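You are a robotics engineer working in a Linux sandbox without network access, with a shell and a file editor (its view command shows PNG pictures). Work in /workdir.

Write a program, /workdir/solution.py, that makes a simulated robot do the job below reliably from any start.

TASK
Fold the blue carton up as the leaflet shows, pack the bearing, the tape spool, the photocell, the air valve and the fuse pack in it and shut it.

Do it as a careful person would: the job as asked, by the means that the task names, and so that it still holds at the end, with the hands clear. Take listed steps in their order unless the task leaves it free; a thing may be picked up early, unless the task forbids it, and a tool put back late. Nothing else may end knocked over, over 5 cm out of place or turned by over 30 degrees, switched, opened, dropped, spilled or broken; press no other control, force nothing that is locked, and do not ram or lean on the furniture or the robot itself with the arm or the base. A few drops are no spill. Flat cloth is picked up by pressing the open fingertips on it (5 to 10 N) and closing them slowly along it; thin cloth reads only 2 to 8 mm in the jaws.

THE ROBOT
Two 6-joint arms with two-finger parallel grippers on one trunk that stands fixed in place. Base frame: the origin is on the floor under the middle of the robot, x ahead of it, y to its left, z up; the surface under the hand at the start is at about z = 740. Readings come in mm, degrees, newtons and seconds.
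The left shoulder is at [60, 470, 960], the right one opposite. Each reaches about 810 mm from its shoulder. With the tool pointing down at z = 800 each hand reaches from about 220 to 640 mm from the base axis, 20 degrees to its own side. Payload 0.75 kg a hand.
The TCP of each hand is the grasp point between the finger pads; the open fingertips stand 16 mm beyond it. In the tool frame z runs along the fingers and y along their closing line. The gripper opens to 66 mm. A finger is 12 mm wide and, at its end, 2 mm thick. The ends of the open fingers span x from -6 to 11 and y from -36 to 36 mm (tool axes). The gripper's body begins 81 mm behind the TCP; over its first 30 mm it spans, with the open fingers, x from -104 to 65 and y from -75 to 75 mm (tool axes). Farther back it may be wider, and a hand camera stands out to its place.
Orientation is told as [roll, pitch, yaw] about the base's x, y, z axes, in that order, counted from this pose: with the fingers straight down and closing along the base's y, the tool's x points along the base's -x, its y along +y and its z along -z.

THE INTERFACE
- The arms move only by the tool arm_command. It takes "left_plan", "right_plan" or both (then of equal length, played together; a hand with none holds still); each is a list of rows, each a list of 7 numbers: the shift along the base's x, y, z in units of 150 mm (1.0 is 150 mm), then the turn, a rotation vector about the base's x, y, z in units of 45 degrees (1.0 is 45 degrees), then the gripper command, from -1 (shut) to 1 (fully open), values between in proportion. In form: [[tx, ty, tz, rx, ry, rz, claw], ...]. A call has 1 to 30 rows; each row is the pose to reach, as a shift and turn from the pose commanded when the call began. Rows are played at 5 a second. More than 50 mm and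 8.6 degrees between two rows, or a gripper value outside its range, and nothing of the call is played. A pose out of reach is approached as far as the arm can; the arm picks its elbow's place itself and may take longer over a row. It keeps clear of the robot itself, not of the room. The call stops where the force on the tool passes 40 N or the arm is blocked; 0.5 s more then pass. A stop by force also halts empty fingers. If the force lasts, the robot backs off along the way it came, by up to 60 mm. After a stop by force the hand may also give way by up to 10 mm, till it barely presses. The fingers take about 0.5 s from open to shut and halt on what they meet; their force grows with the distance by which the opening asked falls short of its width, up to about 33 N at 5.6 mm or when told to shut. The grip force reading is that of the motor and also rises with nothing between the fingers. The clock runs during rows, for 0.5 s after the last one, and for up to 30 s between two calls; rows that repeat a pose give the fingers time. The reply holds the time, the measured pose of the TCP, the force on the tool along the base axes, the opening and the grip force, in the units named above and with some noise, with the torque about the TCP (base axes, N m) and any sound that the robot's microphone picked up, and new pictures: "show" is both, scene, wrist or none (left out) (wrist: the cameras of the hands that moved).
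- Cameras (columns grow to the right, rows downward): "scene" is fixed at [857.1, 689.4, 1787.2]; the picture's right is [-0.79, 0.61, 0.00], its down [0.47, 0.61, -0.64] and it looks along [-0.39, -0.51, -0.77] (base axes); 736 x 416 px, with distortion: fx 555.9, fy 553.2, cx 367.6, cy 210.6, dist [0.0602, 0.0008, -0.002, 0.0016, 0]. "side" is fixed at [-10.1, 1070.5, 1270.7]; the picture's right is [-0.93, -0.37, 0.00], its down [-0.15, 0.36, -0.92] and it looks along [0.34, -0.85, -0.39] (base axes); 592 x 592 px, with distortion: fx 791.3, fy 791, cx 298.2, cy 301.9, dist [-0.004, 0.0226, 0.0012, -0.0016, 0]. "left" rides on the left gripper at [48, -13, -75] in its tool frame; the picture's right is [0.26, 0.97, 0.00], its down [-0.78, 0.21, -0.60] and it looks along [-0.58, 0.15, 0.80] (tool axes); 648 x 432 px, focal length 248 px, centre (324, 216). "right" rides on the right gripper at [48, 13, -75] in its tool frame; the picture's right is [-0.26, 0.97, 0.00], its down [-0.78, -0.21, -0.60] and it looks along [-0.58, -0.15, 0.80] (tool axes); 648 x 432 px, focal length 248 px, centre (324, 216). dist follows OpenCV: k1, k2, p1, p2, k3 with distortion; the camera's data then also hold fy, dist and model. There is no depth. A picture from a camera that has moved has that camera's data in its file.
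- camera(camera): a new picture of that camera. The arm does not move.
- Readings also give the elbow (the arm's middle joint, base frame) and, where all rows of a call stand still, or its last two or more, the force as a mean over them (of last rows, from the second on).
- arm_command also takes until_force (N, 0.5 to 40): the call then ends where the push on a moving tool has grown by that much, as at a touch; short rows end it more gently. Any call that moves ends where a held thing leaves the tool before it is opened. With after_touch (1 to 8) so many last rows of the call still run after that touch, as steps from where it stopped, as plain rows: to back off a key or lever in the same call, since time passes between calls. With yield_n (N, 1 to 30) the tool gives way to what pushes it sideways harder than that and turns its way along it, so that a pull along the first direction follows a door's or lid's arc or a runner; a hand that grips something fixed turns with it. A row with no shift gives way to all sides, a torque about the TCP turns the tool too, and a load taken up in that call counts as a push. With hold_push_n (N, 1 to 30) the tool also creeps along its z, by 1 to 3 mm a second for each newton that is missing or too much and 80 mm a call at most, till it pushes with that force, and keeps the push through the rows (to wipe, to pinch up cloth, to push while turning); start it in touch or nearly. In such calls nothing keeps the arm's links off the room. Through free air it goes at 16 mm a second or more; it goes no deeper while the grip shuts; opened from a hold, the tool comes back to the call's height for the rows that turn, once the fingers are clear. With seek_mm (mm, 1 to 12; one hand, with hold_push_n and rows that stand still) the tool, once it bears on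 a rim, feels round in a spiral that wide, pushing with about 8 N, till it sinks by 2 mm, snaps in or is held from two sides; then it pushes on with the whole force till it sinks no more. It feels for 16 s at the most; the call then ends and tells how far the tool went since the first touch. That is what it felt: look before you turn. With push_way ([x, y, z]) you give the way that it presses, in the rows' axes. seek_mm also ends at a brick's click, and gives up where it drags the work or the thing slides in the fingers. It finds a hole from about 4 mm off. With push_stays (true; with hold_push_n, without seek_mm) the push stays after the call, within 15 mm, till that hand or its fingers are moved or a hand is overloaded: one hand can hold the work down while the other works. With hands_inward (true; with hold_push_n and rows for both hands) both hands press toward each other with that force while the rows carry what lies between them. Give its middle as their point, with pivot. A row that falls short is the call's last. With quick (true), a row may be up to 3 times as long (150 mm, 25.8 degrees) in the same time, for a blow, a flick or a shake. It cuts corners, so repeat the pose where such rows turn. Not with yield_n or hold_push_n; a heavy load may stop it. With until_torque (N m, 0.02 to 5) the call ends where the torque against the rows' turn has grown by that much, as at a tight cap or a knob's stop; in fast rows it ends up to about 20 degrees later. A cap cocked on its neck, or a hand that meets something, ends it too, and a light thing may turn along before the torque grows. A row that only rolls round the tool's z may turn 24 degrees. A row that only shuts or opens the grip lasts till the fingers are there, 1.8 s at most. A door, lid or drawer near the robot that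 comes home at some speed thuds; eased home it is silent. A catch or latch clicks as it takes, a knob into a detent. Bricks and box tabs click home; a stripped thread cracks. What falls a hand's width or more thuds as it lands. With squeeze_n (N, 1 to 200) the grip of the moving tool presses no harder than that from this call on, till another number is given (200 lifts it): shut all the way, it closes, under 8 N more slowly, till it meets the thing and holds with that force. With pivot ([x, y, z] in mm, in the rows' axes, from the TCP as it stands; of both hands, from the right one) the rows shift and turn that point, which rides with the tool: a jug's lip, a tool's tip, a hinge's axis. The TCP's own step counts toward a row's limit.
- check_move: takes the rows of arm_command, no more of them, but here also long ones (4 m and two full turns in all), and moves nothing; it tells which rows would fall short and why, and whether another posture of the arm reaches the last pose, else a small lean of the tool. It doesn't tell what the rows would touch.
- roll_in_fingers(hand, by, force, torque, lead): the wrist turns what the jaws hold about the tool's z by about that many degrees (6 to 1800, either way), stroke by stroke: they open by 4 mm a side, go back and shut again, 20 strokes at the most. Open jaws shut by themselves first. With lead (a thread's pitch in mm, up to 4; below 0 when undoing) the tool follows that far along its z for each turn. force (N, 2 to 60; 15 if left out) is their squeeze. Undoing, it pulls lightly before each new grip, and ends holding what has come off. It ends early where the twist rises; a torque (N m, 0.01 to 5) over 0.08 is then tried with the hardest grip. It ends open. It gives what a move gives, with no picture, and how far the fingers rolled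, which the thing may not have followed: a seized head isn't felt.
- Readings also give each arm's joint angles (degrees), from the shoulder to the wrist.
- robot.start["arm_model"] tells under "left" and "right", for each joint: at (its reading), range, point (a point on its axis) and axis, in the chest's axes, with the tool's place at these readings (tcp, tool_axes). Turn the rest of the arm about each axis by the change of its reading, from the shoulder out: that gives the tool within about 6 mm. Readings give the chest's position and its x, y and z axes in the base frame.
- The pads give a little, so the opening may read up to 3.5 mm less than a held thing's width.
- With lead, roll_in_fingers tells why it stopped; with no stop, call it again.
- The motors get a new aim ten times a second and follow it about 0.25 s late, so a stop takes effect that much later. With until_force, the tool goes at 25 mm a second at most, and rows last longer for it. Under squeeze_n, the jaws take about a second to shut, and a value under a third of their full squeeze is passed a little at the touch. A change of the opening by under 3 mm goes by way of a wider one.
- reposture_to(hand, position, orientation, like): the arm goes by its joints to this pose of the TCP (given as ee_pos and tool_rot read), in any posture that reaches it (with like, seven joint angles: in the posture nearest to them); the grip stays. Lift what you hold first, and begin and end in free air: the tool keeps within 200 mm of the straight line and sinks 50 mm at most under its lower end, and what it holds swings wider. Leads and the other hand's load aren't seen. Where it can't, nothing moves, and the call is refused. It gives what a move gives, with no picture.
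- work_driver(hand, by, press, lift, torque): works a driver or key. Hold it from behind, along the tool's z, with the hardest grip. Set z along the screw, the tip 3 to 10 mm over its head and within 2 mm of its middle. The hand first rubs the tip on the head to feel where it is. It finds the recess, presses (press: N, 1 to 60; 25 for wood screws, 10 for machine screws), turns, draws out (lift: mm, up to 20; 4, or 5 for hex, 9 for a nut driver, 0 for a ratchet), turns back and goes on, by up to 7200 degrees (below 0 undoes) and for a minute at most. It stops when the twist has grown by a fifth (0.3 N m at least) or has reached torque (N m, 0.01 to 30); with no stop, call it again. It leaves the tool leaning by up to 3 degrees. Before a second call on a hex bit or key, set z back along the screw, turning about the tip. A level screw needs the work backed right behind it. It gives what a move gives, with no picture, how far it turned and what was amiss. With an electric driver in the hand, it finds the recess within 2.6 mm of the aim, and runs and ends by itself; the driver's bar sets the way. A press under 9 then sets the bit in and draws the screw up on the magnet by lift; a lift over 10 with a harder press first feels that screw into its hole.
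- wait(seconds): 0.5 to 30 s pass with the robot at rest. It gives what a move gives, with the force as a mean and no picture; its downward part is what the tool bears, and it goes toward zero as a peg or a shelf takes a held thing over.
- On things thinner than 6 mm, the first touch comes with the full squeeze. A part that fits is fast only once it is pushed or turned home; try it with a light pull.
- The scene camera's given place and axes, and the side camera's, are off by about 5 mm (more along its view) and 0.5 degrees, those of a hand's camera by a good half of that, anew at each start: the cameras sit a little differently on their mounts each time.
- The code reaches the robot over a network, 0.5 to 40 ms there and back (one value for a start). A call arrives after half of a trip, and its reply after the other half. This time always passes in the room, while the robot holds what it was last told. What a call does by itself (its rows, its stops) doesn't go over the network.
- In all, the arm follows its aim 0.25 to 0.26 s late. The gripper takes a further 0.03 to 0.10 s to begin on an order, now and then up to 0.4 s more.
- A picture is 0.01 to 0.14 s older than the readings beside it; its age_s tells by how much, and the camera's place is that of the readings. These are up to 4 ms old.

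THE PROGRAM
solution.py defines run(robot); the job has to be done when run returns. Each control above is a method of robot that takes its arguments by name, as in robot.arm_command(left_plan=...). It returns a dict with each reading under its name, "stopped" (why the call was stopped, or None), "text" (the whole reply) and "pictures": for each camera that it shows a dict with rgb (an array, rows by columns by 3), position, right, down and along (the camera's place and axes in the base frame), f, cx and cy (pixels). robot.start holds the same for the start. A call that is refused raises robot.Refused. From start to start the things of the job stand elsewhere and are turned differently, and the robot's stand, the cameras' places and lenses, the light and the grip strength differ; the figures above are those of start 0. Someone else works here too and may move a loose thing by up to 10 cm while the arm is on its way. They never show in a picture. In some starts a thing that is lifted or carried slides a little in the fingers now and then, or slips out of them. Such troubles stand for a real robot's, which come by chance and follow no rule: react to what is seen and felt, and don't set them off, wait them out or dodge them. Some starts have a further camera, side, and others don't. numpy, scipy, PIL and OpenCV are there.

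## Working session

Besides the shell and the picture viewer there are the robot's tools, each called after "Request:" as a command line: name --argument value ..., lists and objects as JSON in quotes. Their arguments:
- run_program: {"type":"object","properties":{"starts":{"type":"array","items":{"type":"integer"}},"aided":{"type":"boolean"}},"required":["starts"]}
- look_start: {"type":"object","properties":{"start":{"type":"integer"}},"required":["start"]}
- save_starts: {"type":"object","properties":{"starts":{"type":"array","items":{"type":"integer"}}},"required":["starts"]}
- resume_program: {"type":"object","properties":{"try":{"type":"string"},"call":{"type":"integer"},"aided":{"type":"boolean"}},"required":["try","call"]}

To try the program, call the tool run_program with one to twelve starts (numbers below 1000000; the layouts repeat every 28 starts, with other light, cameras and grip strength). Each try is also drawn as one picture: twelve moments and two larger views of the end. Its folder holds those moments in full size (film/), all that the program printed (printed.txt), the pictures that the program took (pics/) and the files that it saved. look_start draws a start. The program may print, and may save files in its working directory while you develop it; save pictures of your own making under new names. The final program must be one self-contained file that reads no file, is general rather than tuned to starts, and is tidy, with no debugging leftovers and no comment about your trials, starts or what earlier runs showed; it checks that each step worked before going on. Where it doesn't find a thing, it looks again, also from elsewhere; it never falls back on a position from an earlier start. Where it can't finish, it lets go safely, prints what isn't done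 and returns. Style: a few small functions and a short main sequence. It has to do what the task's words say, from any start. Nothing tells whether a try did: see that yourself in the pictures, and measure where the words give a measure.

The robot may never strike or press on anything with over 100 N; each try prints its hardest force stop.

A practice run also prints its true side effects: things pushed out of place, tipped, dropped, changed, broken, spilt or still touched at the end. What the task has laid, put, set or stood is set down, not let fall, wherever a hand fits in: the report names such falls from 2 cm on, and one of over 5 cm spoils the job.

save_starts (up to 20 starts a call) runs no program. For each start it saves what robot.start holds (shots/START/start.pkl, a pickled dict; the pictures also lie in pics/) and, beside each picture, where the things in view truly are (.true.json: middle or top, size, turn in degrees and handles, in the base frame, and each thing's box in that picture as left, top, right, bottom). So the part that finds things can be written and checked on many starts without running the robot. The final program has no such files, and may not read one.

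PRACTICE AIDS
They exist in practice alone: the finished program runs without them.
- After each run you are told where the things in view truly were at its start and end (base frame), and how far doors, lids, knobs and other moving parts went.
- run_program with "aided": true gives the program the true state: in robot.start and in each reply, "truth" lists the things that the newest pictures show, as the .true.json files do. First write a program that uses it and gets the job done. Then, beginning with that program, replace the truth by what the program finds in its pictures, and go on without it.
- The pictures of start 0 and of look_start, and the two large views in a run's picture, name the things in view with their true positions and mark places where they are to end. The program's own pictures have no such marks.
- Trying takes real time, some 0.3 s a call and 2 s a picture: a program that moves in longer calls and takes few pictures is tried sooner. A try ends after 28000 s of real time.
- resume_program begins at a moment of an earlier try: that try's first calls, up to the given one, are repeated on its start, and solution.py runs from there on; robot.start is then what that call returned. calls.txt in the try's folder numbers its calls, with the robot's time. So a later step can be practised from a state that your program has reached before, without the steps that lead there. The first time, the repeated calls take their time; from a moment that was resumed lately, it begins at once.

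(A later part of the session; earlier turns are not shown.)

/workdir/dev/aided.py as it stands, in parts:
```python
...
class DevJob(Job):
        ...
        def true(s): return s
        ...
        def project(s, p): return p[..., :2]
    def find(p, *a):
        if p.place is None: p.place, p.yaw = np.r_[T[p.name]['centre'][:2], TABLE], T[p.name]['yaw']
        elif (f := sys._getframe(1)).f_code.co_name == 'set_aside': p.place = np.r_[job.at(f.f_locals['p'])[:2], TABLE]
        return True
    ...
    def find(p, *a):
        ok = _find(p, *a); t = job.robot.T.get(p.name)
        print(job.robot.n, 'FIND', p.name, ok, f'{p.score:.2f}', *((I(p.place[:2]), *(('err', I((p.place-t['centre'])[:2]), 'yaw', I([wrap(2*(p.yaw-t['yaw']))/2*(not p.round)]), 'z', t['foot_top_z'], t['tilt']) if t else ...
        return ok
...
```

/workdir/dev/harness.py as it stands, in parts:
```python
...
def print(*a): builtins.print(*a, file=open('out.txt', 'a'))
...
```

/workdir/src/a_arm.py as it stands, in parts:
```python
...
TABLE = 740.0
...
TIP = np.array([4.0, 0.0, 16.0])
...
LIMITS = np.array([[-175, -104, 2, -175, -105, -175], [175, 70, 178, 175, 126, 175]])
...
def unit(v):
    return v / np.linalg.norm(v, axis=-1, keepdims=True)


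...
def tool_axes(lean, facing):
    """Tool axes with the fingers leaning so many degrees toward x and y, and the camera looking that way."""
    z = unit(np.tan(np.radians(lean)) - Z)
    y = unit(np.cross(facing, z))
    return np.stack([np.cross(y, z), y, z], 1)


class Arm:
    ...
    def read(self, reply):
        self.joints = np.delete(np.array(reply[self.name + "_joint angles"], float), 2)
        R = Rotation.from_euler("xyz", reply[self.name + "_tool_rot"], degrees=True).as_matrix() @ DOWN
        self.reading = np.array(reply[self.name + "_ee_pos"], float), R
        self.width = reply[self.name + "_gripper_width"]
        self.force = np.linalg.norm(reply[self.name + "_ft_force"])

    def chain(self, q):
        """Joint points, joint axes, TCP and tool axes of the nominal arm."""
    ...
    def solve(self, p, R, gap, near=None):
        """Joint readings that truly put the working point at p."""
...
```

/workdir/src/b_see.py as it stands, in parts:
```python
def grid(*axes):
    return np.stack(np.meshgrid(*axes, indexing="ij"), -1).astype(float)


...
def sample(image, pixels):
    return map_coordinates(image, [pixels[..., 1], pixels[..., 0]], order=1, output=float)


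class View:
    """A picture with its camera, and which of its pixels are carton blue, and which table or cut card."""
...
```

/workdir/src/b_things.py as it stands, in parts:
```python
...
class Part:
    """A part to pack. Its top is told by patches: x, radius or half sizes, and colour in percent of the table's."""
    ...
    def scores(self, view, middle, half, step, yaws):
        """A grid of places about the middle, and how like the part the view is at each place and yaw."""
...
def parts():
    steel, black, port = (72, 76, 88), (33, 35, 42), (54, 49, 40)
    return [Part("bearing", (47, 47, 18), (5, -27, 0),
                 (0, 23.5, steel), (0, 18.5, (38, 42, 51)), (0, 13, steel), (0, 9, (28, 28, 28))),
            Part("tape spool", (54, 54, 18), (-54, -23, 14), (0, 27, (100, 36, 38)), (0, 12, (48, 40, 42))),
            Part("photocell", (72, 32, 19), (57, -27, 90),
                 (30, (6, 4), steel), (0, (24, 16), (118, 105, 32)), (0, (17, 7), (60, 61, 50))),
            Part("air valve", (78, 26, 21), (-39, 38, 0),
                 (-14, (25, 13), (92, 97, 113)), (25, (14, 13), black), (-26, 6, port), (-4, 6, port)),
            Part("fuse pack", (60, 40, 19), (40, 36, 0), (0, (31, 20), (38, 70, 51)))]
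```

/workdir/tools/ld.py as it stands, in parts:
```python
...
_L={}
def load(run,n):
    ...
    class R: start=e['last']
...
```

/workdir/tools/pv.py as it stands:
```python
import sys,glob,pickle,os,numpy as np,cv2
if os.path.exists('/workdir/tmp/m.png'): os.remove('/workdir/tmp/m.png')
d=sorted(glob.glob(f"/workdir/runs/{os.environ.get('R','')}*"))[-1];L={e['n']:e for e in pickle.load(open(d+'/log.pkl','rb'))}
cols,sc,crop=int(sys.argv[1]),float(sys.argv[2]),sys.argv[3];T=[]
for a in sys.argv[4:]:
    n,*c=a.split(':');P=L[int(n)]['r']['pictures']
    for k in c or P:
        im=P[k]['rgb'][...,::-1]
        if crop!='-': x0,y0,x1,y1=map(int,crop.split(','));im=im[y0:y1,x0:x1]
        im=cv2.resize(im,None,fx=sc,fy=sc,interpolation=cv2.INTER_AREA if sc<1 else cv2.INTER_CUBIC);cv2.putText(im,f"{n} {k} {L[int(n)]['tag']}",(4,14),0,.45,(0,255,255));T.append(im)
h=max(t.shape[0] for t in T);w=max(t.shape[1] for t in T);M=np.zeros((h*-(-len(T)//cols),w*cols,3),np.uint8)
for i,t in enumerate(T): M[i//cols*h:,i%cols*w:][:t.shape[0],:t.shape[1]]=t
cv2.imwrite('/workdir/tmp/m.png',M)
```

```bash
cd /workdir && cat src/a_arm.py src/b_see.py
```

```text
import contextlib
import copy
import functools
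import re

import cv2
import numpy as np
from scipy.ndimage import binary_dilation, binary_opening, map_coordinates, maximum_filter
from scipy.optimize import approx_fprime
from scipy.spatial import KDTree
from scipy.spatial.transform import Rotation

X, Y, Z = np.eye(3)
TABLE = 740.0
OPEN = 66.0
LID = 153.2
HOLD = 16.0
TRIES = 5
SIDES = ("near", X), ("far", -X)
DOWN = np.diag([-1.0, 1.0, -1.0])
TIP = np.array([4.0, 0.0, 16.0])
LINKS = np.array([[0, 0, 0], [59.55, 0, 300], [0, 0, 200], [0, 0, 100], [0, 0, 104.7], [0, 0, 95]])
LIMITS = np.array([[-175, -104, 2, -175, -105, -175], [175, 70, 178, 175, 126, 175]])
STIFFNESS = np.radians([75, 275, 290, 76, 160, 10.4])
MOST_BEND = 6.8


class Failed(Exception):
    """A step did not do what it should."""


def unit(v):
    return v / np.linalg.norm(v, axis=-1, keepdims=True)


def turn(degrees):
    """Rotation matrix of a rotation vector."""
    return cv2.Rodrigues(np.radians(degrees))[0]


def turn_of(R):
    return np.degrees(Rotation.from_matrix(R).as_rotvec())


def arc(a, b, degrees):
    """The direction so many degrees from a toward b."""
    return a * np.cos(np.radians(degrees)) + b * np.sin(np.radians(degrees))


def wrap(degrees):
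    return (degrees + 180) % 360 - 180


def tool_axes(lean, facing):
    """Tool axes with the fingers leaning so many degrees toward x and y, and the camera looking that way."""
    z = unit(np.tan(np.radians(lean)) - Z)
    y = unit(np.cross(facing, z))
    return np.stack([np.cross(y, z), y, z], 1)


class Arm:
    """One arm. Moves are queued in true coordinates, with sag, friction and a wanted push fed forward."""

    def __init__(self, name, reply):
        self.name, self.side = name, 1 if name == "left" else -1
        self.shoulder = np.array([60.0, 470.0 * self.side, 960.0])
        self.error, self.fingers, self.picked_at = np.zeros(19), None, None
        self.read(reply)
        self.halt()
        self.sent, self.gap, self.point, self.finger, self.lags = self.reading, OPEN, TIP, 0, []

    def halt(self):
        """Drop what is queued, and go on from where the arm is."""
        self.q, self.way, self.push, self.rows = self.joints, np.zeros(6), 0 * Z, []

    def resume(self, rows):
        """Queue these rows anew, after a stop has set the command to where the arm is."""
        still = copy.copy(self)
        still.halt()
        self.sent, self.rows = self.chain(self.joints - still.lag())[2:], []
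        for row in rows:
            self.add_row(*row)

    def read(self, reply):
        self.joints = np.delete(np.array(reply[self.name + "_joint angles"], float), 2)
        R = Rotation.from_euler("xyz", reply[self.name + "_tool_rot"], degrees=True).as_matrix() @ DOWN
        self.reading = np.array(reply[self.name + "_ee_pos"], float), R
        self.width = reply[self.name + "_gripper_width"]
        self.force = np.linalg.norm(reply[self.name + "_ft_force"])

    def chain(self, q):
        """Joint points, joint axes, TCP and tool axes of the nominal arm."""
        p, R, points, axes = self.shoulder, np.eye(3), [], []
        roll = -self.side * Z
        for angle, axis, link in zip(q, (roll, Y, Y, roll, Y, roll), LINKS):
            points.append(p)
            axes.append(R @ axis)
            R = R @ turn(axis * angle)
            p = p + R @ link
        return np.array(points), np.array(axes), p, R

    def inverse(self, p, R):
        wrist = p - LINKS[4:, 2].sum() * R[:, 2] - self.shoulder
        a, b, d = np.linalg.norm(LINKS[1]), LINKS[2:4, 2].sum(), np.linalg.norm(wrist)
        if d > a + b - 1:
            raise Failed("out of reach")
        kink = np.arctan2(LINKS[1, 0], LINKS[1, 2])
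        q1 = np.arctan2(wrist[1], wrist[0])
        q2 = np.arccos(wrist[2] / d) - np.arccos((a * a + d * d - b * b) / (2 * a * d)) - kink
        q3 = np.pi - np.arccos((a * a + b * b - d * d) / (2 * a * b)) + kink
        M = Rotation.from_euler("ZY", [q1, q2 + q3]).as_matrix().T @ R
        q4, q5, q6 = np.arctan2(M[1, 2], M[0, 2]), np.arccos(min(M[2, 2], 1)), np.arctan2(M[2, 1], -M[2, 0])
        both = np.degrees([[q1, q2, q3, q4, q5, q6], [q1, q2, q3, q4 + np.pi, -q5, q6 + np.pi]])
        return wrap(both * [-self.side, 1, 1, -self.side, 1, -self.side])

    def true_tool(self, q, error):
        """Tool pose with joint offsets, a shifted and tilted mount and longer links."""
        points, _, p, R = self.chain(q + error[:6])
        p = p + unit(points[2] - points[1]) * error[11] + unit(points[4] - points[2]) * error[12]
        tilt = turn([*error[9:11], 0])
        return self.shoulder + error[6:9] + tilt @ (p - self.shoulder), tilt @ R

    def true_view(self, view, error, wobble=np.zeros(6)):
        """A view of this hand's camera, from where that truly is. The wobble shifts and turns the hand further."""
        (p0, R0), (p, R) = self.chain(view.joints)[2:], self.true_tool(view.joints, error)
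        R, view = turn(wobble[3:]) @ R, copy.copy(view)
        view.position = p + wobble[:3] + R @ ((view.position - p0) @ R0 + error[13:16])
        view.axes = R @ turn(error[16:]) @ R0.T @ view.axes
        return view

    def outward(self, place):
        return (place - self.shoulder) * [1, 1, 0]

    def strain(self, place):
        """How far a place lies beyond easy reach, or too near the robot's stand."""
        return max(np.linalg.norm(self.outward(place)) - 590, 320 - place[0])

    def lean_for(self, place):
        """How the fingers must lean to reach a place on the table."""
        out = self.outward(place)
        return unit(out) * np.interp(np.linalg.norm(out), [550, 640, 675, 725], [0, 17, 28, 46])

    def trailing(self, place):
        """Tool axes with which a fingertip slides on the table without digging in."""
        out = self.outward(place)
        return tool_axes(self.lean_for(place) + unit(out) * np.interp(np.linalg.norm(out), [380, 540], [-22, 0]), out)

    def offset(self, gap):
        return self.point + Y * self.finger * gap / 2

    def aim(self):
        """Where the working point is wanted, and the tool's axes."""
        p, R = self.true_tool(self.q, self.error)
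        return p + R @ self.offset(self.gap), R

    def tip(self):
        """Where the working point is."""
        p, R = self.true_tool(self.joints, self.error)
        return p + self.reading[0] - self.chain(self.joints)[2] + R @ self.offset(self.width)

    def solve(self, p, R, gap, near=None):
        """Joint readings that truly put the working point at p."""
        p = p - R @ self.offset(gap)
        p1, R1 = p, R
        for _ in range(3):
            both = self.inverse(p1, R1) - self.error[:6]
            q = both[0 if near is None else np.abs(both - near).sum(1).argmin()]
            p2, R2 = self.true_tool(q, self.error)
            p1, R1 = p1 + p - p2, R @ R2.T @ R1
        if (q < LIMITS[0]).any() or (q > LIMITS[1]).any():
            raise Failed("beyond a joint's range")
        return q

    def loads(self):
        """Per joint, the terms that its lag is made of: offset, weight, friction and friction under weight."""
        points, axes, _, R = self.chain(self.q)
        masses = (points[1] + points[2]) / 2, (points[2] + points[4]) / 2, points[4] + R @ [-12, 0, 100]
        weight = np.zeros(6)
        for mass, n in zip(masses, (2, 3, 6)):
            weight[:n] += (np.cross(mass - points[:n], -0.00785 * Z) * axes[:n]).sum(1)
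        return np.stack([np.ones(6), weight, -self.way, -self.way * abs(weight)], 1)

    def lag(self):
        """How far each joint will rest from its command, by a prior and by the free moves so far."""
        prior = np.array([[0, 0, .11, 0], [.1, .11, .15, .08], [.1, .11, .15, .1],
                          [0, .55, .23, 0], [0, .55, .2, 0], [0, 0, .2, 0]])
        A = np.tile(np.diag((0.12 / np.array([.15, .05, .12, .03])) ** 2), (6, 1, 1))
        b = np.einsum("jab,jb->ja", A, prior)
        for loads, lag in self.lags:
            loads = loads * (abs(loads[:, 2:3]) > 0.95)
            A, b = A + loads[:, :, None] * loads[:, None], b + loads * lag[:, None]
        return (self.loads() * np.linalg.solve(A, b[..., None])[..., 0]).sum(1)

    def queue(self, q, gap, push):
        self.way = np.clip(self.way + (q - self.q) / 0.1, -1, 1)
        self.q, self.gap, self.push = q, gap, push
        points, axes, p, R = self.chain(q)
        bend = np.cross(axes, p + R @ self.offset(gap) - points) @ push / 1000 / STIFFNESS
        self.add_row(*self.chain(q - self.lag() + bend / max(1, abs(bend[0]) / MOST_BEND))[2:], gap)

    def add_row(self, p, R, gap):
        p0, R0 = self.rows[-1][:2] if self.rows else self.sent
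        spin = turn_of(R @ R0.T)
        n = int(max(np.linalg.norm(p - p0) / 48, np.linalg.norm(spin) / 8.4)) + 1
        self.rows += [(p0 + (p - p0) * k / n, turn(spin * k / n) @ R0, gap) for k in range(1, n + 1)]

    def to(self, p=None, R=None, gap=None, push=None, step=20, rows=1):
        """Queue a straight move; what is left out stays."""
        (p0, R0), gap0, push0 = self.aim(), self.gap, self.push
        p, R, gap, push = (old if new is None else new for old, new in zip((p0, R0, gap0, push0), (p, R, gap, push)))
        spin = turn_of(R @ R0.T)
        n = max(rows, int(max(np.linalg.norm(p - p0) / step, np.linalg.norm(spin) / 7)) + 1)
        for k in np.arange(1, n + 1) / n:
            g = gap0 + (gap - gap0) * k
            self.queue(self.solve(p0 + (p - p0) * k, turn(spin * k) @ R0, g, self.q), g, push0 + (push - push0) * k)

    def by(self, shift, **more):
        self.to(self.aim()[0] + shift, **more)

    def fly(self, p, R, gap, bulge=0 * Z):
        """Queue a move by the joints through free air, bowed out by bulge and easing in at its end."""
        q0, q1 = self.q, self.solve(p, R, gap)
        p, R = self.true_tool((q0 + q1) / 2, self.error)
        bow = (self.inverse(p + bulge, R)[0] - self.inverse(p, R)[0]) * [1, 1, 1, 0, 0, 0]

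        def joints(k):
            return q0 + (q1 - q0) * k + 4 * k * (1 - k) * bow
        poses = [self.chain(joints(k))[2:] for k in np.linspace(0, 1, 9)]
        n = int(8 * max(max(np.linalg.norm(a[0] - b[0]) / 42, np.linalg.norm(turn_of(a[1] @ b[1].T)) / 8)
                        for a, b in zip(poses, poses[1:]))) + 1
        for k in [*range(1, n), n - 0.4, n - 0.1, n]:
            self.queue(joints(k / n), gap, 0 * Z)


class Rig:
    """The robot with its two arms."""

    def __init__(self, robot):
        self.robot, self.lost, self.clicks = robot, True, 0
        self.arms = [Arm(name, robot.start) for name in ("left", "right")]

    def play(self, free=False, show="none", **options):
        """Play what the arms have queued, together. Moves that end in free air teach the joints' lag."""
        moving = [arm for arm in self.arms if arm.rows]
        while any(arm.rows for arm in moving):
            queued = {arm: arm.rows or [(*arm.sent, arm.gap)] for arm in moving}
            plans, n = {}, min(30, max(map(len, queued.values())))
            for arm, rows in queued.items():
                rows, arm.rows = (rows + rows[-1:] * n)[:n], rows[n:]
                p0, R0 = arm.sent
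                plans[arm.name + "_plan"] = [np.r_[(p - p0) / 150, turn_of(R @ R0.T) / 45, gap / 33 - 1].tolist()
                                             for p, R, gap in rows]
                arm.sent = rows[-1][:2]
            last = not any(arm.rows for arm in moving)
            reply = self.robot.arm_command(**plans, show=show if last else "none", **options)
            self.clicks += reply["text"].count("click")
            for arm in self.arms:
                arm.read(reply)
            if reply["stopped"] or "out of reach" in reply["text"]:
                why, self.lost = reply["stopped"] or "out of reach", True
                slip = re.search(r"row (\d+).*left the tool", why)
                for arm, rows in queued.items():
                    arm.resume(rows[min(int(slip[1]), len(rows)) - 1:] if slip else [])
                if not slip:
                    raise Failed(why)
        for arm in (arm for arm in moving if free and not arm.push.any()):
            lags = arm.joints - arm.inverse(*arm.sent)
            arm.lags += [(arm.loads(), lag) for lag in lags if np.abs(lag - arm.lag()).max() < 1]
        return reply

    def repose(self, arm, p):
        """Bring an arm to a pose with the fingers down, at which its command is known exactly."""
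        arm.q, arm.push, arm.sent = arm.inverse(p, DOWN)[0], 0 * Z, (p, DOWN)
        arm.read(self.robot.reposture_to(hand=arm.name, position=p.tolist(), orientation=[0, 0, 0],
                                         like=np.insert(arm.q, 2, 0).tolist()))


def grid(*axes):
    return np.stack(np.meshgrid(*axes, indexing="ij"), -1).astype(float)


def along(line, step):
    """Points spaced along a polyline, clear of its corners, and the direction at each."""
    pairs = [(a + unit(b - a) * s, unit(b - a)) for a, b in zip(line, line[1:])
             for s in np.arange(step / 2, np.linalg.norm(b - a) - step / 3, step)]
    return np.array(pairs).transpose(1, 0, 2)


def sample(image, pixels):
    return map_coordinates(image, [pixels[..., 1], pixels[..., 0]], order=1, output=float)


class View:
    """A picture with its camera, and which of its pixels are carton blue, and which table or cut card."""

    def __init__(self, reply, arm=None):
        picture = reply["pictures"][arm.name if arm else "scene"]
        self.arm, self.joints = arm, arm and arm.joints
        self.position = np.array(picture["position"], float)
        self.axes = np.array([picture[key] for key in ("right", "down", "along")], float).T
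        self.lens = np.array([[picture["f"], 0, picture["cx"]], [0, picture.get("fy", picture["f"]), picture["cy"]], Z])
        rgb = cv2.undistort(picture["rgb"], self.lens, np.array(picture.get("dist", np.zeros(5)), float))
        self.rgb = cv2.GaussianBlur(rgb.astype(np.float32), (0, 0), 0.7) + 8
        red, _, blue = self.rgb.transpose(2, 0, 1)
        lit = (red > 1.08 * blue) & (red > 85)
        self.table = np.median(self.rgb[lit], 0) if lit.any() else np.array([180, 165, 140])
        self.tint, self.blue = blue - red, blue > 1.45 * red
        self.warm = self.tint < 0.23 * (self.table[2] - self.table[0])

    def shades(self):
        """The colours as shares of the table's colour, with the carton and the hand's own fingers painted out."""
        hidden = binary_opening(self.blue, iterations=2) | (self.arm.fingers if self.arm else False)
        return np.where(binary_dilation(hidden, iterations=4)[..., None], 0.85, self.rgb / self.table).astype(np.float32)

    def true(self):
        return self.arm.true_view(self, self.arm.error)

    def project(self, points):
        p = (points - self.position) @ self.axes @ self.lens.T
        return p[..., :2] / np.maximum(p[..., 2:], 1e-3)

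    def rays(self, pixels):
        return np.insert(pixels, 2, 1, -1) @ np.linalg.inv(self.lens).T @ self.axes.T

    def lift(self, pixels, height):
        """The points, so high above the table, that these pixels show."""
        rays = self.rays(pixels)
        return self.position + rays * (TABLE + height - self.position[2]) / np.minimum(rays[..., 2:], -1e-3)

    def normals(self, points, tangents):
        return unit(self.project(points + tangents) - self.project(points)) @ [[0, -1], [1, 0]]

    def blue_ends(self, pixels, normals, reach):
        """How far along each normal the blue ends, and whether it does."""
        steps = np.arange(-reach - 2, reach + 3)
        line = pixels[:, None] + steps[:, None] * normals[:, None]
        tint, blue, warm = (sample(image, line) for image in (self.tint, self.blue, self.warm))
        steps, drop = steps[2:-2], np.maximum(tint[:, 1:-3] - tint[:, 3:-1], 0.01)
        score = drop * (blue[:, :-4] > 0.5) * (warm[:, 4:] > 0.5) / (1 + 2 * abs(steps) / reach)
        drop = drop ** 2 * (abs(steps - steps[score.argmax(1), None]) <= 2)
        return drop @ steps / drop.sum(1), score.max(1) > 0


def camera_shift(view, brightest):
    """How far the hand's camera sits from its given place, by the outline of the open fingers."""
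    p, R = view.arm.chain(view.joints)[2:]
    light = np.log(np.clip(brightest, 60, 130))
    finger = np.array([[-4.9, 33, -4], [-1.2, 33, 16.3], [8.4, 33, 16.3], [8.4, 34.9, 16.3], [13.2, 41.8, -4]])
    points, tangents = np.hstack([along(finger, 2), along(finger[::-1] * [1, -1, 1], 2)]) @ R.T
    across, best = view.normals(p + points, tangents), 0 * Z
    for step, width in ((1.2, 2.5), (0.2, 1)):
        def contrast(shifts):
            pixels = view.project(p + points - (shifts @ R.T)[:, None])
            return (sample(light, pixels + width * across) - sample(light, pixels - width * across)).sum(1)
        best = best_of(contrast, best + step * grid(*[range(-9, 10)] * 3))
    return best


def blank():
    """The carton's panels: name, parent and outline in the flat blank. An outline begins and ends on its crease."""
    middle = [("base", "base", [[96.5, -81.6], [96.5, 81.6]]),
              ("front wall", "base", [[96.5, -81.6], [96.5, -129.6]]),
              ("wall top", "front wall", [[94.5, -129.6], [93.9, -136.3]]),
              ("inner wall", "wall top", [[93.9, -136.3], [91.1, -182.7], [71.6, -182.7], [69.1, -185.7],
                                          [38.5, -185.7], [36.1, -182.7]]),
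              ("back wall", "base", [[96.5, 81.6], [96.5, 129.7]]),
              ("lid", "back wall", [[92, 129.7], [92, 282.9]]),
              ("flap", "lid", [[86.8, 282.9], [74.9, 322.4]])]
    panels = [(name, parent, half + [[-x, y] for x, y in half[::-1]]) for name, parent, half in middle]
    for where, sign in (("near", 1), ("far", -1)):
        panels += [(f"{where} {name}", parent, np.array(outline) * [sign, 1]) for name, parent, outline in (
            ("side", "base", [[96.5, -78.3], [144.7, -78.3], [144.7, 78.3], [96.5, 78.3]]),
            ("front ear", where + " side", [[100, -78.3], [100, -138], [133, -138], [142.8, -118], [142.8, -78.3]]),
            ("back ear", where + " side", [[100, 78.3], [100, 135], [132.3, 135], [142.5, 115], [142.5, 78.3]]),
            ("wing", "lid", [[92, 136.7], [105.5, 142.2], [118, 156], [131.4, 180.6], [131.4, 261], [92, 276.5]]))]
    return [(name, parent, np.insert(np.array(outline, float), 2, 1.5, 1)) for name, parent, outline in panels]


class Carton:
    """The carton's shape in its own frame, and the edges that a camera sees of it."""

    def __init__(self):
        self.names, parents, self.outlines = zip(*blank())
        self.parents, self.angles = [self.names.index(name) for name in parents], np.zeros(len(parents))
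        self.labels, self.hinges, rims = np.full((700, 700), -1, np.int16), [], []
        for i, outline in enumerate(self.outlines):
            cv2.fillPoly(self.labels, [np.round(outline[:, :2] + 350).astype(np.int32)], i)
            axis = unit(outline[0] - outline[-1])
            sense = np.sign(np.cross(axis, outline.mean(0) - outline[0])[2])
            self.hinges.append(axis * sense)
            points, tangents = along(np.vstack([outline, outline[:1]]), 4)
            rims.append((np.full(len(points), i), points, tangents * sense))
        self.owner, self.points, self.tangents = map(np.concatenate, zip(*rims))
        self.cut = self.panel_at(self.points + 2 * np.cross(self.tangents, Z)) < 0

    def __getitem__(self, name):
        return self.angles[self.names.index(name)]

    def __setitem__(self, name, angle):
        self.angles[self.names.index(name)] = angle

    def panel_at(self, points):
        column, row = np.clip(np.round(points[..., :2] + 350), 0, 699).astype(int).T
        return self.labels[row, column].T

    def family(self, names):
        """Which panels are these or hang on them, apart from the ears, which bend easily."""
        family = np.isin(self.names, names)
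        for i, parent in enumerate(self.parents):
            family[i] |= family[parent] and not self.names[i].endswith(" ear")
        return family

    def frames(self, angles):
        R, t = np.tile(np.eye(3), (len(angles), 1, 1)), np.zeros((len(angles), 3))
        for i, (parent, outline) in enumerate(zip(self.parents[1:], self.outlines[1:]), 1):
            R[i] = R[parent] @ turn(self.hinges[i] * angles[i])
            t[i] = t[parent] + (R[parent] - R[i]) @ outline[0]
        return R, t

    def bent(self, points, owner, angles):
        R, t = self.frames(angles)
        return np.einsum("nab,nb->na", R[owner], points) + t[owner]

    def top(self):
        points = self.bent(self.points, self.owner, self.angles)
        return points[points[:, 2].argmax()] * [0, 1, 1]

    def hits(self, eye, rays):
        """For each panel and ray, at what multiple of the ray they meet."""
        depths = []
        for i, (R, t) in enumerate(zip(*self.frames(self.angles))):
            start, ways = (eye - t) @ R, rays @ R
            depth = (1.5 - start[2]) / (ways[:, 2] + 1e-9)
            depths.append(np.where((depth > 0) & (self.panel_at(start + depth[:, None] * ways) == i), depth, np.inf))
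        return np.array(depths)

    def edges(self, view, chosen=slice(None)):
        """Where the blue should end in a view: points of the flat blank, their panels, pixels and outward normals."""
        owner = self.owner[chosen]
        R, t = (frame[owner] for frame in self.frames(self.angles))
        eye = np.einsum("na,nab->nb", view.position - t, R) - self.points[chosen]
        flat = self.points[chosen] + 1.5 * np.sign(eye) * Z
        points = self.bent(flat, owner, self.angles)
        pixels = view.project(points)
        normals = view.normals(points, np.einsum("nab,nb->na", R, self.tangents[chosen]))
        normals *= -np.sign(eye[:, 2:] * np.linalg.det(view.axes))
        cut = self.cut[chosen] & ((unit(eye) * np.cross(self.tangents[chosen], Z)).sum(1) > 0.3)
        free = np.isinf(self.hits(view.position, view.rays(pixels + 4 * normals)).min(0))
        seen = (cut | free) & (self.hits(view.position, points - view.position).min(0) > 0.98)
        return flat[seen], owner[seen], pixels[seen], normals[seen]

    def agreement(self, view, chosen=slice(None)):
        """How many points of the edges the picture bears out, less those that it contradicts."""
        _, _, pixels, normals = self.edges(view, chosen)
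        off, found = view.blue_ends(pixels, normals, 8)
        line = pixels[:, None] + np.arange(-8, 9)[:, None] * normals[:, None]
        plain = np.maximum(sample(view.blue, line).min(1), sample(view.warm, line).min(1))
        return (found / (1 + (off / 6) ** 2) - plain).sum()

    def measure(self, views, ranges):
        """Set the creases named to those of their angles that agree best with the views."""
        chosen = self.family(list(ranges))[self.owner]
        creases = [self.names.index(name) for name in ranges]
        before, trials, scores = self.angles[creases], grid(*ranges.values()).reshape(-1, len(ranges)), []
        for trial in trials:
            self.angles[creases] = trial
            sunk = max(0, -4 - self.bent(self.points, self.owner, self.angles)[chosen, 2].min())
            scores.append(sum(self.agreement(view, chosen) for view in views) - abs(trial - before).sum() / 50 - 3 * sunk)
        self.angles[creases] = trials[np.argmax(scores)]


def posed(points, poses):
    """The points of a thing on the table, for each of its poses (x, y, yaw)."""
    flat = (points[:, 0] + 1j * points[:, 1]) * np.exp(1j * np.radians(poses[:, 2:])) + poses[:, :1] + 1j * poses[:, 1:2]
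    return np.stack([flat.real, flat.imag, 0 * flat.real + TABLE + points[:, 2]], -1)


def best_of(score, trials):
    trials = trials.reshape(-1, 3)
    return trials[np.concatenate([score(part) for part in np.array_split(trials, len(trials) // 3000 + 1)]).argmax()]


def find_carton(carton, views):
    """The pose at which the carton, folded as it is, has the most blue inside its cut edges and table outside."""
    rim = np.flatnonzero(carton.cut)[::5]
    points = np.vstack([carton.bent(carton.points[rim] + out * np.cross(carton.tangents[rim], Z), carton.owner[rim],
                                    carton.angles) for out in (-12, 12)])

    def score(poses):
        blue = sum(sample(view.blue - 1.0 * view.warm, view.project(posed(points, poses))) for view in views)
        return blue @ np.repeat([1, -1], len(rim))
    rough = [best_of(score, grid(range(270, 560, 16), range(-290, 300, 16), range(yaw - 84, yaw + 85, 8))) for yaw in (0, 180)]
    fine = np.array([best_of(score, pose + grid(range(-16, 17, 4), range(-20, 21, 4), range(-6, 7, 2))) for pose in rough])
    return best_of(score, fine)


def carton_frame(pose):
    """Origin and axes of the carton's frame: X toward the robot, Y toward the lid, Z up from the table."""
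    R = turn(Z * pose[2])
    return np.array([*pose[:2], TABLE]), R * [-np.sign(R[0, 0]), 1, 1]


class Tracker(Rig):
    """Keeps one estimate of the arms' errors and the carton's pose and creases, corrected by each picture."""

    def __init__(self, robot):
        super().__init__(robot)
        self.carton, self.watched = Carton(), []
        arm = [1, 1, 1, 2.5, 2.5, 2.5, 5, 5, 3, .5, .5, 2, 2, .5, .4, .8, .3, .3, .3]
        self.doubt = np.diag(np.r_[arm, arm, np.full(18, 0.05)] ** 2)
        self.place([400, 0, 180])

    def place(self, pose, wobble=0 * Z):
        self.pose = np.array(pose, float)
        origin, self.axes = carton_frame(self.pose)
        self.origin = origin - wobble
        self.front, self.back = self.arms if self.axes[1, 1] < 0 else self.arms[::-1]

    def state(self):
        return np.r_[self.arms[0].error, self.arms[1].error, self.pose, self.carton.angles, np.zeros(6)]

    def placed(self, view, state):
        """A hand's view in the carton's frame."""
        origin, axes = carton_frame(state[38:41])
        view = view.arm.true_view(view, state[19 * self.arms.index(view.arm):][:19], state[56:])
        view.position, view.axes = (view.position - origin) @ axes, axes.T @ view.axes
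        return view

    def measure(self, views):
        for ranges in self.watched:
            self.carton.measure([self.placed(view, self.state()) for view in views], ranges)

    def fit(self, view, moved):
        """Fit the estimate to a view, if that shows the carton, which may have moved so far."""
        carton, x, x0 = copy.copy(self.carton), self.state(), self.state()
        creases = 6 * np.isin(carton.names, sum(map(list, self.watched), [])) + (abs(carton.angles) > 5)
        doubt = np.diag(np.r_[np.zeros(38), moved, moved, moved / 3, creases, [0.8] * 3, [0.2] * 3] ** 2)
        doubt[:56, :56] += self.doubt
        prior = np.linalg.inv(doubt)
        for reach in (40, 30, 20, 14, 9, 6, 4, 4)[0 if doubt.diagonal()[[4, 23, 40]].max() > 2 else 2:]:
            flat, owner, pixels, normals = carton.edges(self.placed(view, x))
            off, found = view.blue_ends(pixels, normals, reach)
            if found.sum() < 15:
                self.stats = int(found.sum()), 0, x[56:]  # dev
                return False
            J = approx_fprime(x, lambda x: (self.placed(view, x).project(carton.bent(flat, owner, x[41:56]))
                                            * normals).sum(1), 1e-4)
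            weighed = J.T * found / (1 + (4 * off / reach) ** 2) / (0.7 + reach / 4) ** 2
            x = x + np.linalg.solve(prior + weighed @ J, weighed @ off - prior @ (x - x0))
            carton.angles = x[41:56]
        self.stats = int(found.sum()), round(carton.agreement(self.placed(view, x))), x[56:]  # dev
        if carton.agreement(self.placed(view, x)) < 0.5 * found.sum():
            return False
        self.arms[0].error, self.arms[1].error, self.carton.angles = x[:19], x[19:38], x[41:56]
        self.doubt = np.linalg.inv(prior + weighed @ J)[:56, :56]
        self.place(x[38:41], x[56:59])
        return True
```

```bash
cd /workdir && R=104_start174 python3 tools/pv.py 3 0.7 - 3:right 4:right 5:right 6:right 214:right 227:right && ls tools && cat tools/ld.py
```

```text
ba.py
blk.py
calfit.py
carve.py
ck.py
clr.py
crops.py
errm.py
evfind.py
evset.py
evsv.py
evtray.py
frc.py
fw.py
geo.py
jdump.py
jfit.py
ld.py
lib.py
lip.py
mkset.py
mksv.py
mock.py
mont.py
nl.py
ov.py
path.py
pry.py
pry2.py
pv.py
relax.py
shut.py
slots.py
st.py
sub.py
trk.py
import pickle,glob,sys,numpy as np
exec(''.join(open(f).read() for f in sorted(glob.glob('/workdir/src/*.py'))))
np.set_printoptions(precision=2,suppress=True,linewidth=200)
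_L={}
def load(run,n):
    if run not in _L: _L.clear();_L[run]={e['n']:e for e in pickle.load(open(f'/workdir/runs/{run}/log.pkl','rb'))}
    e=_L[run][n]
    class R: start=e['last']
    j=Job(R);d=pickle.loads(e['state']);j.__dict__.update(d['job']);j.carton.angles=d['angles'];j.place(j.pose);j.T=d['T']
    for p,v in zip(j.parts,d['parts']): p.place,p.yaw=v[:2]
    for a,v in zip(j.arms,d['arms']): a.__dict__.update(v);a.read(e['last'])
    return j,[View(e['r'],a) for a in j.arms if a.name in e['r']['pictures']]+([View(e['r'])] if 'scene' in e['r']['pictures'] else [])
```

View /workdir/tmp/m.png

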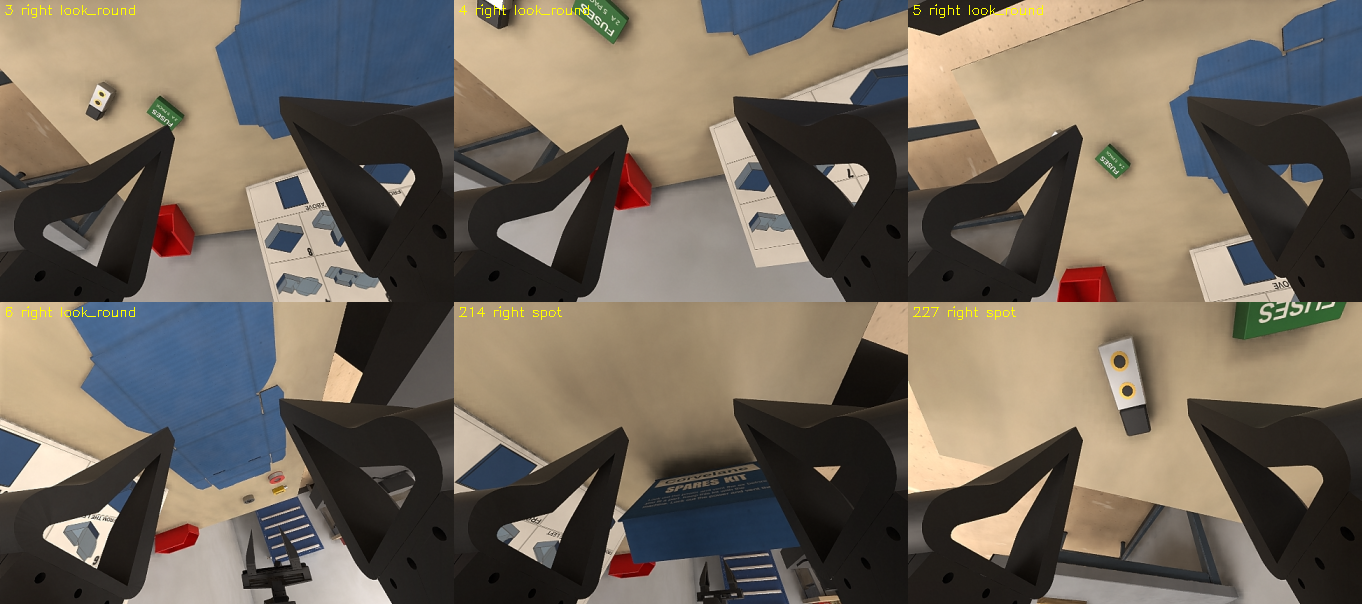

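```bash
cd /workdir && cat > tmp/cover.py <<'EOF'
exec(open('/workdir/tools/ld.py').read())
import json
j,v=load('104_start174',29)
_,V=load('104_start174',3)
P=[]
for f in glob.glob('shots/*/pics/*scene.true.json'):
    for t in json.load(open(f)) if isinstance(json.load(open(f)),list) else json.load(open(f))['things']:
        if t['name'] in [p.name for p in j.parts]: P.append(t['centre'][:2])
P=np.unique(np.round(P),axis=0);print(len(P),P.min(0),P.max(0))
G=grid(range(200,760,5),range(-640,641,5),[TABLE+20])[:,:,0]
def mk(arm,v0,p,lean,facing):
    m=np.array([1,arm.side,1]);R=tool_axes(lean*m,facing*m);p=np.array(p)*m+TABLE*Z-R@TIP
    p0,R0=arm.chain(v0.joints)[2:];v=copy.copy(v0);v.position=p+R@((v0.position-p0)@R0);v.axes=R@R0.T@v0.axes;return v
def cover(L):
    C=0
    for arm,v0 in zip(j.arms,V):
        ok=~binary_dilation(arm.fingers,iterations=25);ok[:20]=ok[-20:]=ok[:,:20]=ok[:,-20:]=0
        for a in L:
            v=mk(arm,v0,*a);C=C+(sample(ok,v.project(G))>.5)*(unit(v.position-G)[...,2]>0.6)
    return C
L=[([400,230,250],0*X,X),([500,290,230],12*X,X),([370,290,230],-18*X,X),([420,200,170],-8*X-20*Y,-Y),([350,150,160],10*X+10*Y,X-Y)]
T=[]
for l in (L,L+[([420,430,250],-10*X,X)],L+[([430,420,250],-15*X,X),([380,400,250],10*X,X)]):
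    C=cover(l);im=cv2.applyColorMap((np.minimum(C,4)*60).astype(np.uint8),cv2.COLORMAP_VIRIDIS);im=cv2.resize(im,None,fx=3,fy=3,interpolation=0)
    for x,y in P: cv2.circle(im,(int((y+640)*.6),int((x-200)*.6)),2,(0,0,255),-1)
    T.append(im);print(np.bincount([C[int((x-200)/5),int((y+640)/5)] for x,y in P]))
cv2.imwrite('tmp/m.png',np.vstack(T))
EOF
python3 tmp/cover.py
```

```text
154 [ 266. -524.] [708. 509.]
[ 0 40 66 34 14]
[ 0 20 49 60 25]
[ 0 20 22 50 47 15]
```

View /workdir/tmp/m.png

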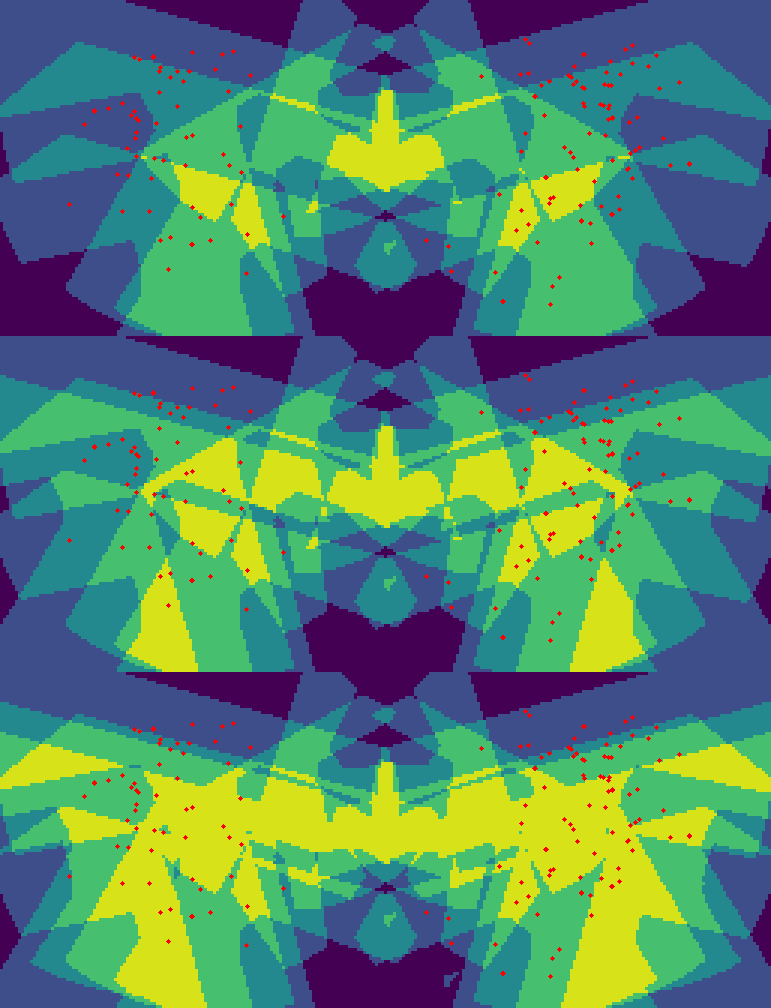

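```bash
cd /workdir && cat >> tmp/cover.py <<'EOF'
from scipy.ndimage import gaussian_filter
W=np.zeros(G.shape[:2])
for x,y in P:
    for s in (1,-1): W[int((x-200)/5),int((s*y+640)/5)]+=1
W=gaussian_filter(W,9)**.7;W[:8]=0;W/=W.sum()
oks=[]
for arm in j.arms:
    ok=~binary_dilation(arm.fingers,iterations=25);ok[:20]=ok[-20:]=ok[:,:20]=ok[:,-20:]=0;oks.append(ok)
def one(a):
    arm=j.arms[0]
    try: q=arm.solve(np.array(a[0])+TABLE*Z,tool_axes(a[1],a[2]),66);q2=arm.solve(np.array(a[0])+[20,50,20]+TABLE*Z,tool_axes(a[1],a[2]),66)
    except Failed: return None
    if (q<LIMITS[0]+8).any() or (q>LIMITS[1]-8).any(): return None
    v=mk(arm,V[0],*a);c=(sample(oks[0],v.project(G))>.5)*(unit(v.position-G)[...,2]>0.65)*1
    return c+c[:,::-1]
cands=[]
for x in (320,360,400,440,480):
  for y in (330,380,430,470):
    for l in (-20,-10,0,10):
      for f in (X,X+Y,X-Y,Y,-Y):
        a=([x,y,250],l*unit(f),f);c=one(a)
        if c is not None: cands.append((a,c))
C=cover(L);val=np.array([-3,0,1,1.5,1.6,1.6,1.6,1.6,1.6,1.6])
print([W[C==k].sum().round(2) for k in range(5)])
for _ in range(3):
    r=sorted(cands,key=lambda ac:-(val[C+ac[1]]*W).sum())
    for a,c in r[:5]: print(a,(val[C+c]*W).sum().round(3))
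    C=C+r[0][1];print([W[C==k].sum().round(2) for k in range(5)])
EOF
python3 tmp/cover.py
```

```text
154 [ 266. -524.] [708. 509.]
[ 0 40 66 34 14]
[ 0 20 49 60 25]
[ 0 20 22 50 47 15]
[np.float64(0.02), np.float64(0.27), np.float64(0.36), np.float64(0.29), np.float64(0.07)]
([320, 380, 250], array([ 0., 20.,  0.]), array([-0., -1., -0.])) 1.247
([320, 430, 250], array([ 0., 10.,  0.]), array([-0., -1., -0.])) 1.244
([320, 470, 250], array([-0., -0., -0.]), array([-0., -1., -0.])) 1.238
([320, 430, 250], array([-0., -0., -0.]), array([-0., -1., -0.])) 1.232
([320, 380, 250], array([ 0., 10.,  0.]), array([-0., -1., -0.])) 1.23
[np.float64(0.01), np.float64(0.05), np.float64(0.3), np.float64(0.47), np.float64(0.16)]
([440, 330, 250], array([-14.14,  14.14,  -0.  ]), array([ 1., -1.,  0.])) 1.45
([440, 380, 250], array([-14.14,  14.14,  -0.  ]), array([ 1., -1.,  0.])) 1.448
([400, 330, 250], array([-14.14,  14.14,  -0.  ]), array([ 1., -1.,  0.])) 1.446
([480, 380, 250], array([-14.14,  14.14,  -0.  ]), array([ 1., -1.,  0.])) 1.43
([400, 380, 250], array([-14.14,  14.14,  -0.  ]), array([ 1., -1.,  0.])) 1.429
[np.float64(0.0), np.float64(0.03), np.float64(0.08), np.float64(0.36), np.float64(0.41)]
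([320, 470, 250], array([-20.,  -0.,  -0.]), array([1., 0., 0.])) 1.532
([320, 430, 250], array([-20.,  -0.,  -0.]), array([1., 0., 0.])) 1.53
([360, 330, 250], array([-20.,  -0.,  -0.]), array([1., 0., 0.])) 1.526
([360, 380, 250], array([-20.,  -0.,  -0.]), array([1., 0., 0.])) 1.525
([320, 380, 250], array([-20.,  -0.,  -0.]), array([1., 0., 0.])) 1.525
[np.float64(0.0), np.float64(0.01), np.float64(0.04), np.float64(0.17), np.float64(0.6)]
```

```bash
cd /workdir && cat tools/evfind.py tools/mkset.py tools/evset.py | head -80; ls tmp | head -50; nproc
```

```text
exec(open('/workdir/tools/evset.py').read())
import time;M=[]
for st,(V,T) in list(S.items())[int(sys.argv[1]) if sys.argv[1:] else 0:]:
    W=views_of(V);o=[];taken=[];t=time.time();M.append(W[1].arm.fingers[::4,::4])
    for p in parts():
        ok=p.find(W,taken,(480,0),(300,620));s=p.dbg[0].copy();i,j=np.unravel_index(s.argmax(),s.shape);b=s.max();s[max(0,i-16):i+16,max(0,j-16):j+16]=0
        if ok: taken.append(p)
        o.append(f"{p.name[0]} {p.score:.2f} {b:.2f}/{s.max():.2f} e{np.linalg.norm((p.place-T[p.name][0])[:2]) if ok else -1:.0f}")
    print(st,*o[3:],np.array(np.unravel_index(s.argmax(),s.shape))*3+[180,-620],f'{time.time()-t:.0f}s',sep=' | ')
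cv2.imwrite('/workdir/tmp/m.png',255*np.hstack(M).astype(np.uint8))
exec(open('/workdir/tools/ld.py').read())
import os
S=pickle.load(open('/workdir/tmp/set.pkl','rb')) if os.path.exists('/workdir/tmp/set.pkl') else {}
for d in sorted(glob.glob('/workdir/runs/*/log.pkl')):
    run=d.split('/')[-2];st=run.split('start')[1]
    if int(run[:3])<47 or st in S: continue
    try:
        L={e['n']:e for e in pickle.load(open(d,'rb'))}
        if 8 not in L or 'scene' not in L[8]['r']['pictures']: continue
        class R: start=L[-1]['r']
        j=Job(R);views=[]
        for n in range(3,8):
            for a in j.arms: a.read(L[n]['r']);views.append(View(L[n]['r'],a))
        j.look_round=lambda:views;R.camera=lambda camera:L[8]['r'];j.parts=[];j.survey()
        sys.path.insert(0,'/workdir/tools');import geo
        T={**geo.truth(int(st)%28),**{t['name']:t for n in range(8,-2,-1) if n in L for t in L[n]['r'].get('truth',[])}}
        V=[View(L[8]['r'])]+[v.true() for v in views]
        S[st]=([dict(arm=bool(v.arm),position=v.position,axes=v.axes,lens=v.lens,rgb=(v.rgb-8).round().astype(np.uint8)) for v in V],{k:(t['centre'],t.get('yaw')) for k,t in T.items() if 'centre' in t});print(run,end=' ')
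    except Exception as e: print(run,repr(e))
pickle.dump(S,open('/workdir/tmp/set.pkl','wb'))
exec(open('/workdir/tools/ld.py').read())
S=pickle.load(open('/workdir/tmp/set.pkl','rb'))
def mk(d):
    v=View.__new__(View);v.__dict__.update(d);v.rgb=d['rgb'].astype(np.float32)+8;red,_,blue=v.rgb.transpose(2,0,1);v.tint,v.blue,v.warm=blue-red,blue>1.45*red,(red>1.1*blue)&(red>85);return v
import types
def views_of(V):
    W=[mk(d) for d in V]
    for i in (1,2):
        b=np.max([np.where(v.blue,160,v.rgb.max(2)) for v in W[i::2]],0);a=types.SimpleNamespace(fingers=b<0.55*np.percentile(b,80))
        for v in W[i::2]: v.arm=a
    return W
a.png
blank_raw.png
c1.py
c2.py
c3.py
c4.py
cal.pkl
cal2.pkl
cov.py
cover.py
crops.pkl
e.py
ed.py
far.py
fin.py
ft.py
jd.npy
lay.py
lf.py
log.pkl
looks.pkl
m.png
m1.png
mem.py
mock0
mock0.txt
mock1
mock1.txt
mock10
mock10.txt
mock11
mock11.txt
mock12
mock12.txt
mock13
mock13.txt
mock14
mock14.txt
mock15
mock15.txt
mock16
mock16.txt
mock17
mock17.txt
mock18
mock18.txt
mock19
mock19.txt
mock2
mock2.txt
2
```

```bash
cd /workdir && cat > tmp/valve.py <<'EOF'
exec(open('/workdir/tools/ld.py').read())
import os
black=(33,35,42)
def V(*p): return Part('air valve',(78,26,21),(0,0,0),*p)
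def rings(body,ring,hole,r=7.5,h=4.7): return V((-14,(25,13),body),(25,(14,13),black),*[(x,rr,c) for x in (-26,-4) for rr,c in ((r,ring),(h,hole))])
C=[parts()[3],rings((92,97,113),(105,88,55),(31,31,37)),rings((98,104,120),(110,92,55),(31,31,37))]
out=[]
for d in sorted(glob.glob('/workdir/runs/*/log.pkl')):
    run=d.split('/')[-2]
    if int(run[:3]) not in (96,97,103,104): continue
    try:
        j,_=load(run,9);L=_L[run]
        vs=[]
        for n in range(3,9):
            for a in j.arms: 
                if a.name in L[n]['r']['pictures']: a.read(L[n]['r']);vs.append(View(L[n]['r'],a).true())
        t=np.array(j.T['air valve']['centre']);o=[]
        for p in C:
            pl,sc=zip(*(p.scores(v,(480,0,TABLE),(300,620),3,range(0,360,20)) for v in vs))
            near=np.array([maximum_filter(s.max(2),7) for s in sc]);sup=np.sort(near,0)[-3:].mean(0);m=np.linalg.norm((pl[0]-t)[...,:2],axis=2)
            for q in j.parts:
                if q.name!='air valve' and q.place is not None: sup[np.linalg.norm(pl[0]-q.place,axis=2)<40]=0
            p.find(vs,[],np.r_[t[:2],TABLE],(30,30))
            o+=[sup[m<25].max(),sup[m>50].max(),p.score]
        out.append(o);print(run,np.array(o))
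    except Exception as e: print(run,repr(e))
print(np.mean(out,0))
EOF
timeout 570 python3 tmp/valve.py
```

```text
096_start138 [0.46 0.38 0.77 0.38 0.37 0.57 0.36 0.37 0.55]
096_start146 [0.44 0.43 0.62 0.41 0.42 0.39 0.4  0.42 0.38]
096_start148 [0.66 0.45 0.85 0.58 0.45 0.62 0.57 0.44 0.6 ]
096_start151 [0.51 0.4  0.75 0.47 0.38 0.58 0.47 0.38 0.56]
096_start154 [0.49 0.46 0.8  0.42 0.45 0.58 0.41 0.45 0.56]
096_start155 [0.17 0.58 0.17 0.17 0.53 0.14 0.16 0.52 0.13]
097_start156 [0.6  0.42 0.74 0.51 0.42 0.55 0.49 0.41 0.53]
097_start157 [0.65 0.53 0.77 0.59 0.53 0.6  0.58 0.52 0.59]
097_start158 [0.71 0.52 0.72 0.68 0.52 0.63 0.67 0.51 0.62]
097_start159 [0.58 0.37 0.73 0.51 0.36 0.52 0.5  0.35 0.51]
097_start160 [0.47 0.3  0.8  0.42 0.29 0.62 0.41 0.29 0.6 ]
097_start161 [0.67 0.49 0.84 0.62 0.48 0.62 0.61 0.47 0.61]
103_start164 [0.56 0.38 0.56 0.49 0.38 0.43 0.47 0.38 0.41]
103_start165 [0.69 0.46 0.73 0.57 0.45 0.51 0.55 0.45 0.49]
103_start166 [0.48 0.38 0.79 0.42 0.38 0.59 0.41 0.38 0.58]
103_start167 [0.65 0.54 0.83 0.58 0.52 0.6  0.57 0.51 0.59]
103_start168 [0.61 0.5  0.8  0.54 0.49 0.62 0.53 0.49 0.6 ]
103_start169 [0.75 0.51 0.74 0.66 0.51 0.62 0.65 0.5  0.61]
104_start170 [0.52 0.4  0.83 0.46 0.39 0.69 0.45 0.38 0.67]
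104_start171 [0.62 0.41 0.75 0.55 0.42 0.53 0.54 0.42 0.51]
104_start172 [0.47 0.31 0.71 0.4  0.31 0.54 0.39 0.3  0.53]
104_start173 [0.71 0.58 0.83 0.63 0.58 0.65 0.62 0.57 0.63]
104_start174 [0.4  0.39 0.61 0.36 0.39 0.44 0.35 0.38 0.43]
104_start175 [0.52 0.4  0.75 0.48 0.4  0.61 0.48 0.39 0.59]
[0.56 0.44 0.73 0.5  0.43 0.55 0.48 0.43 0.54]
```

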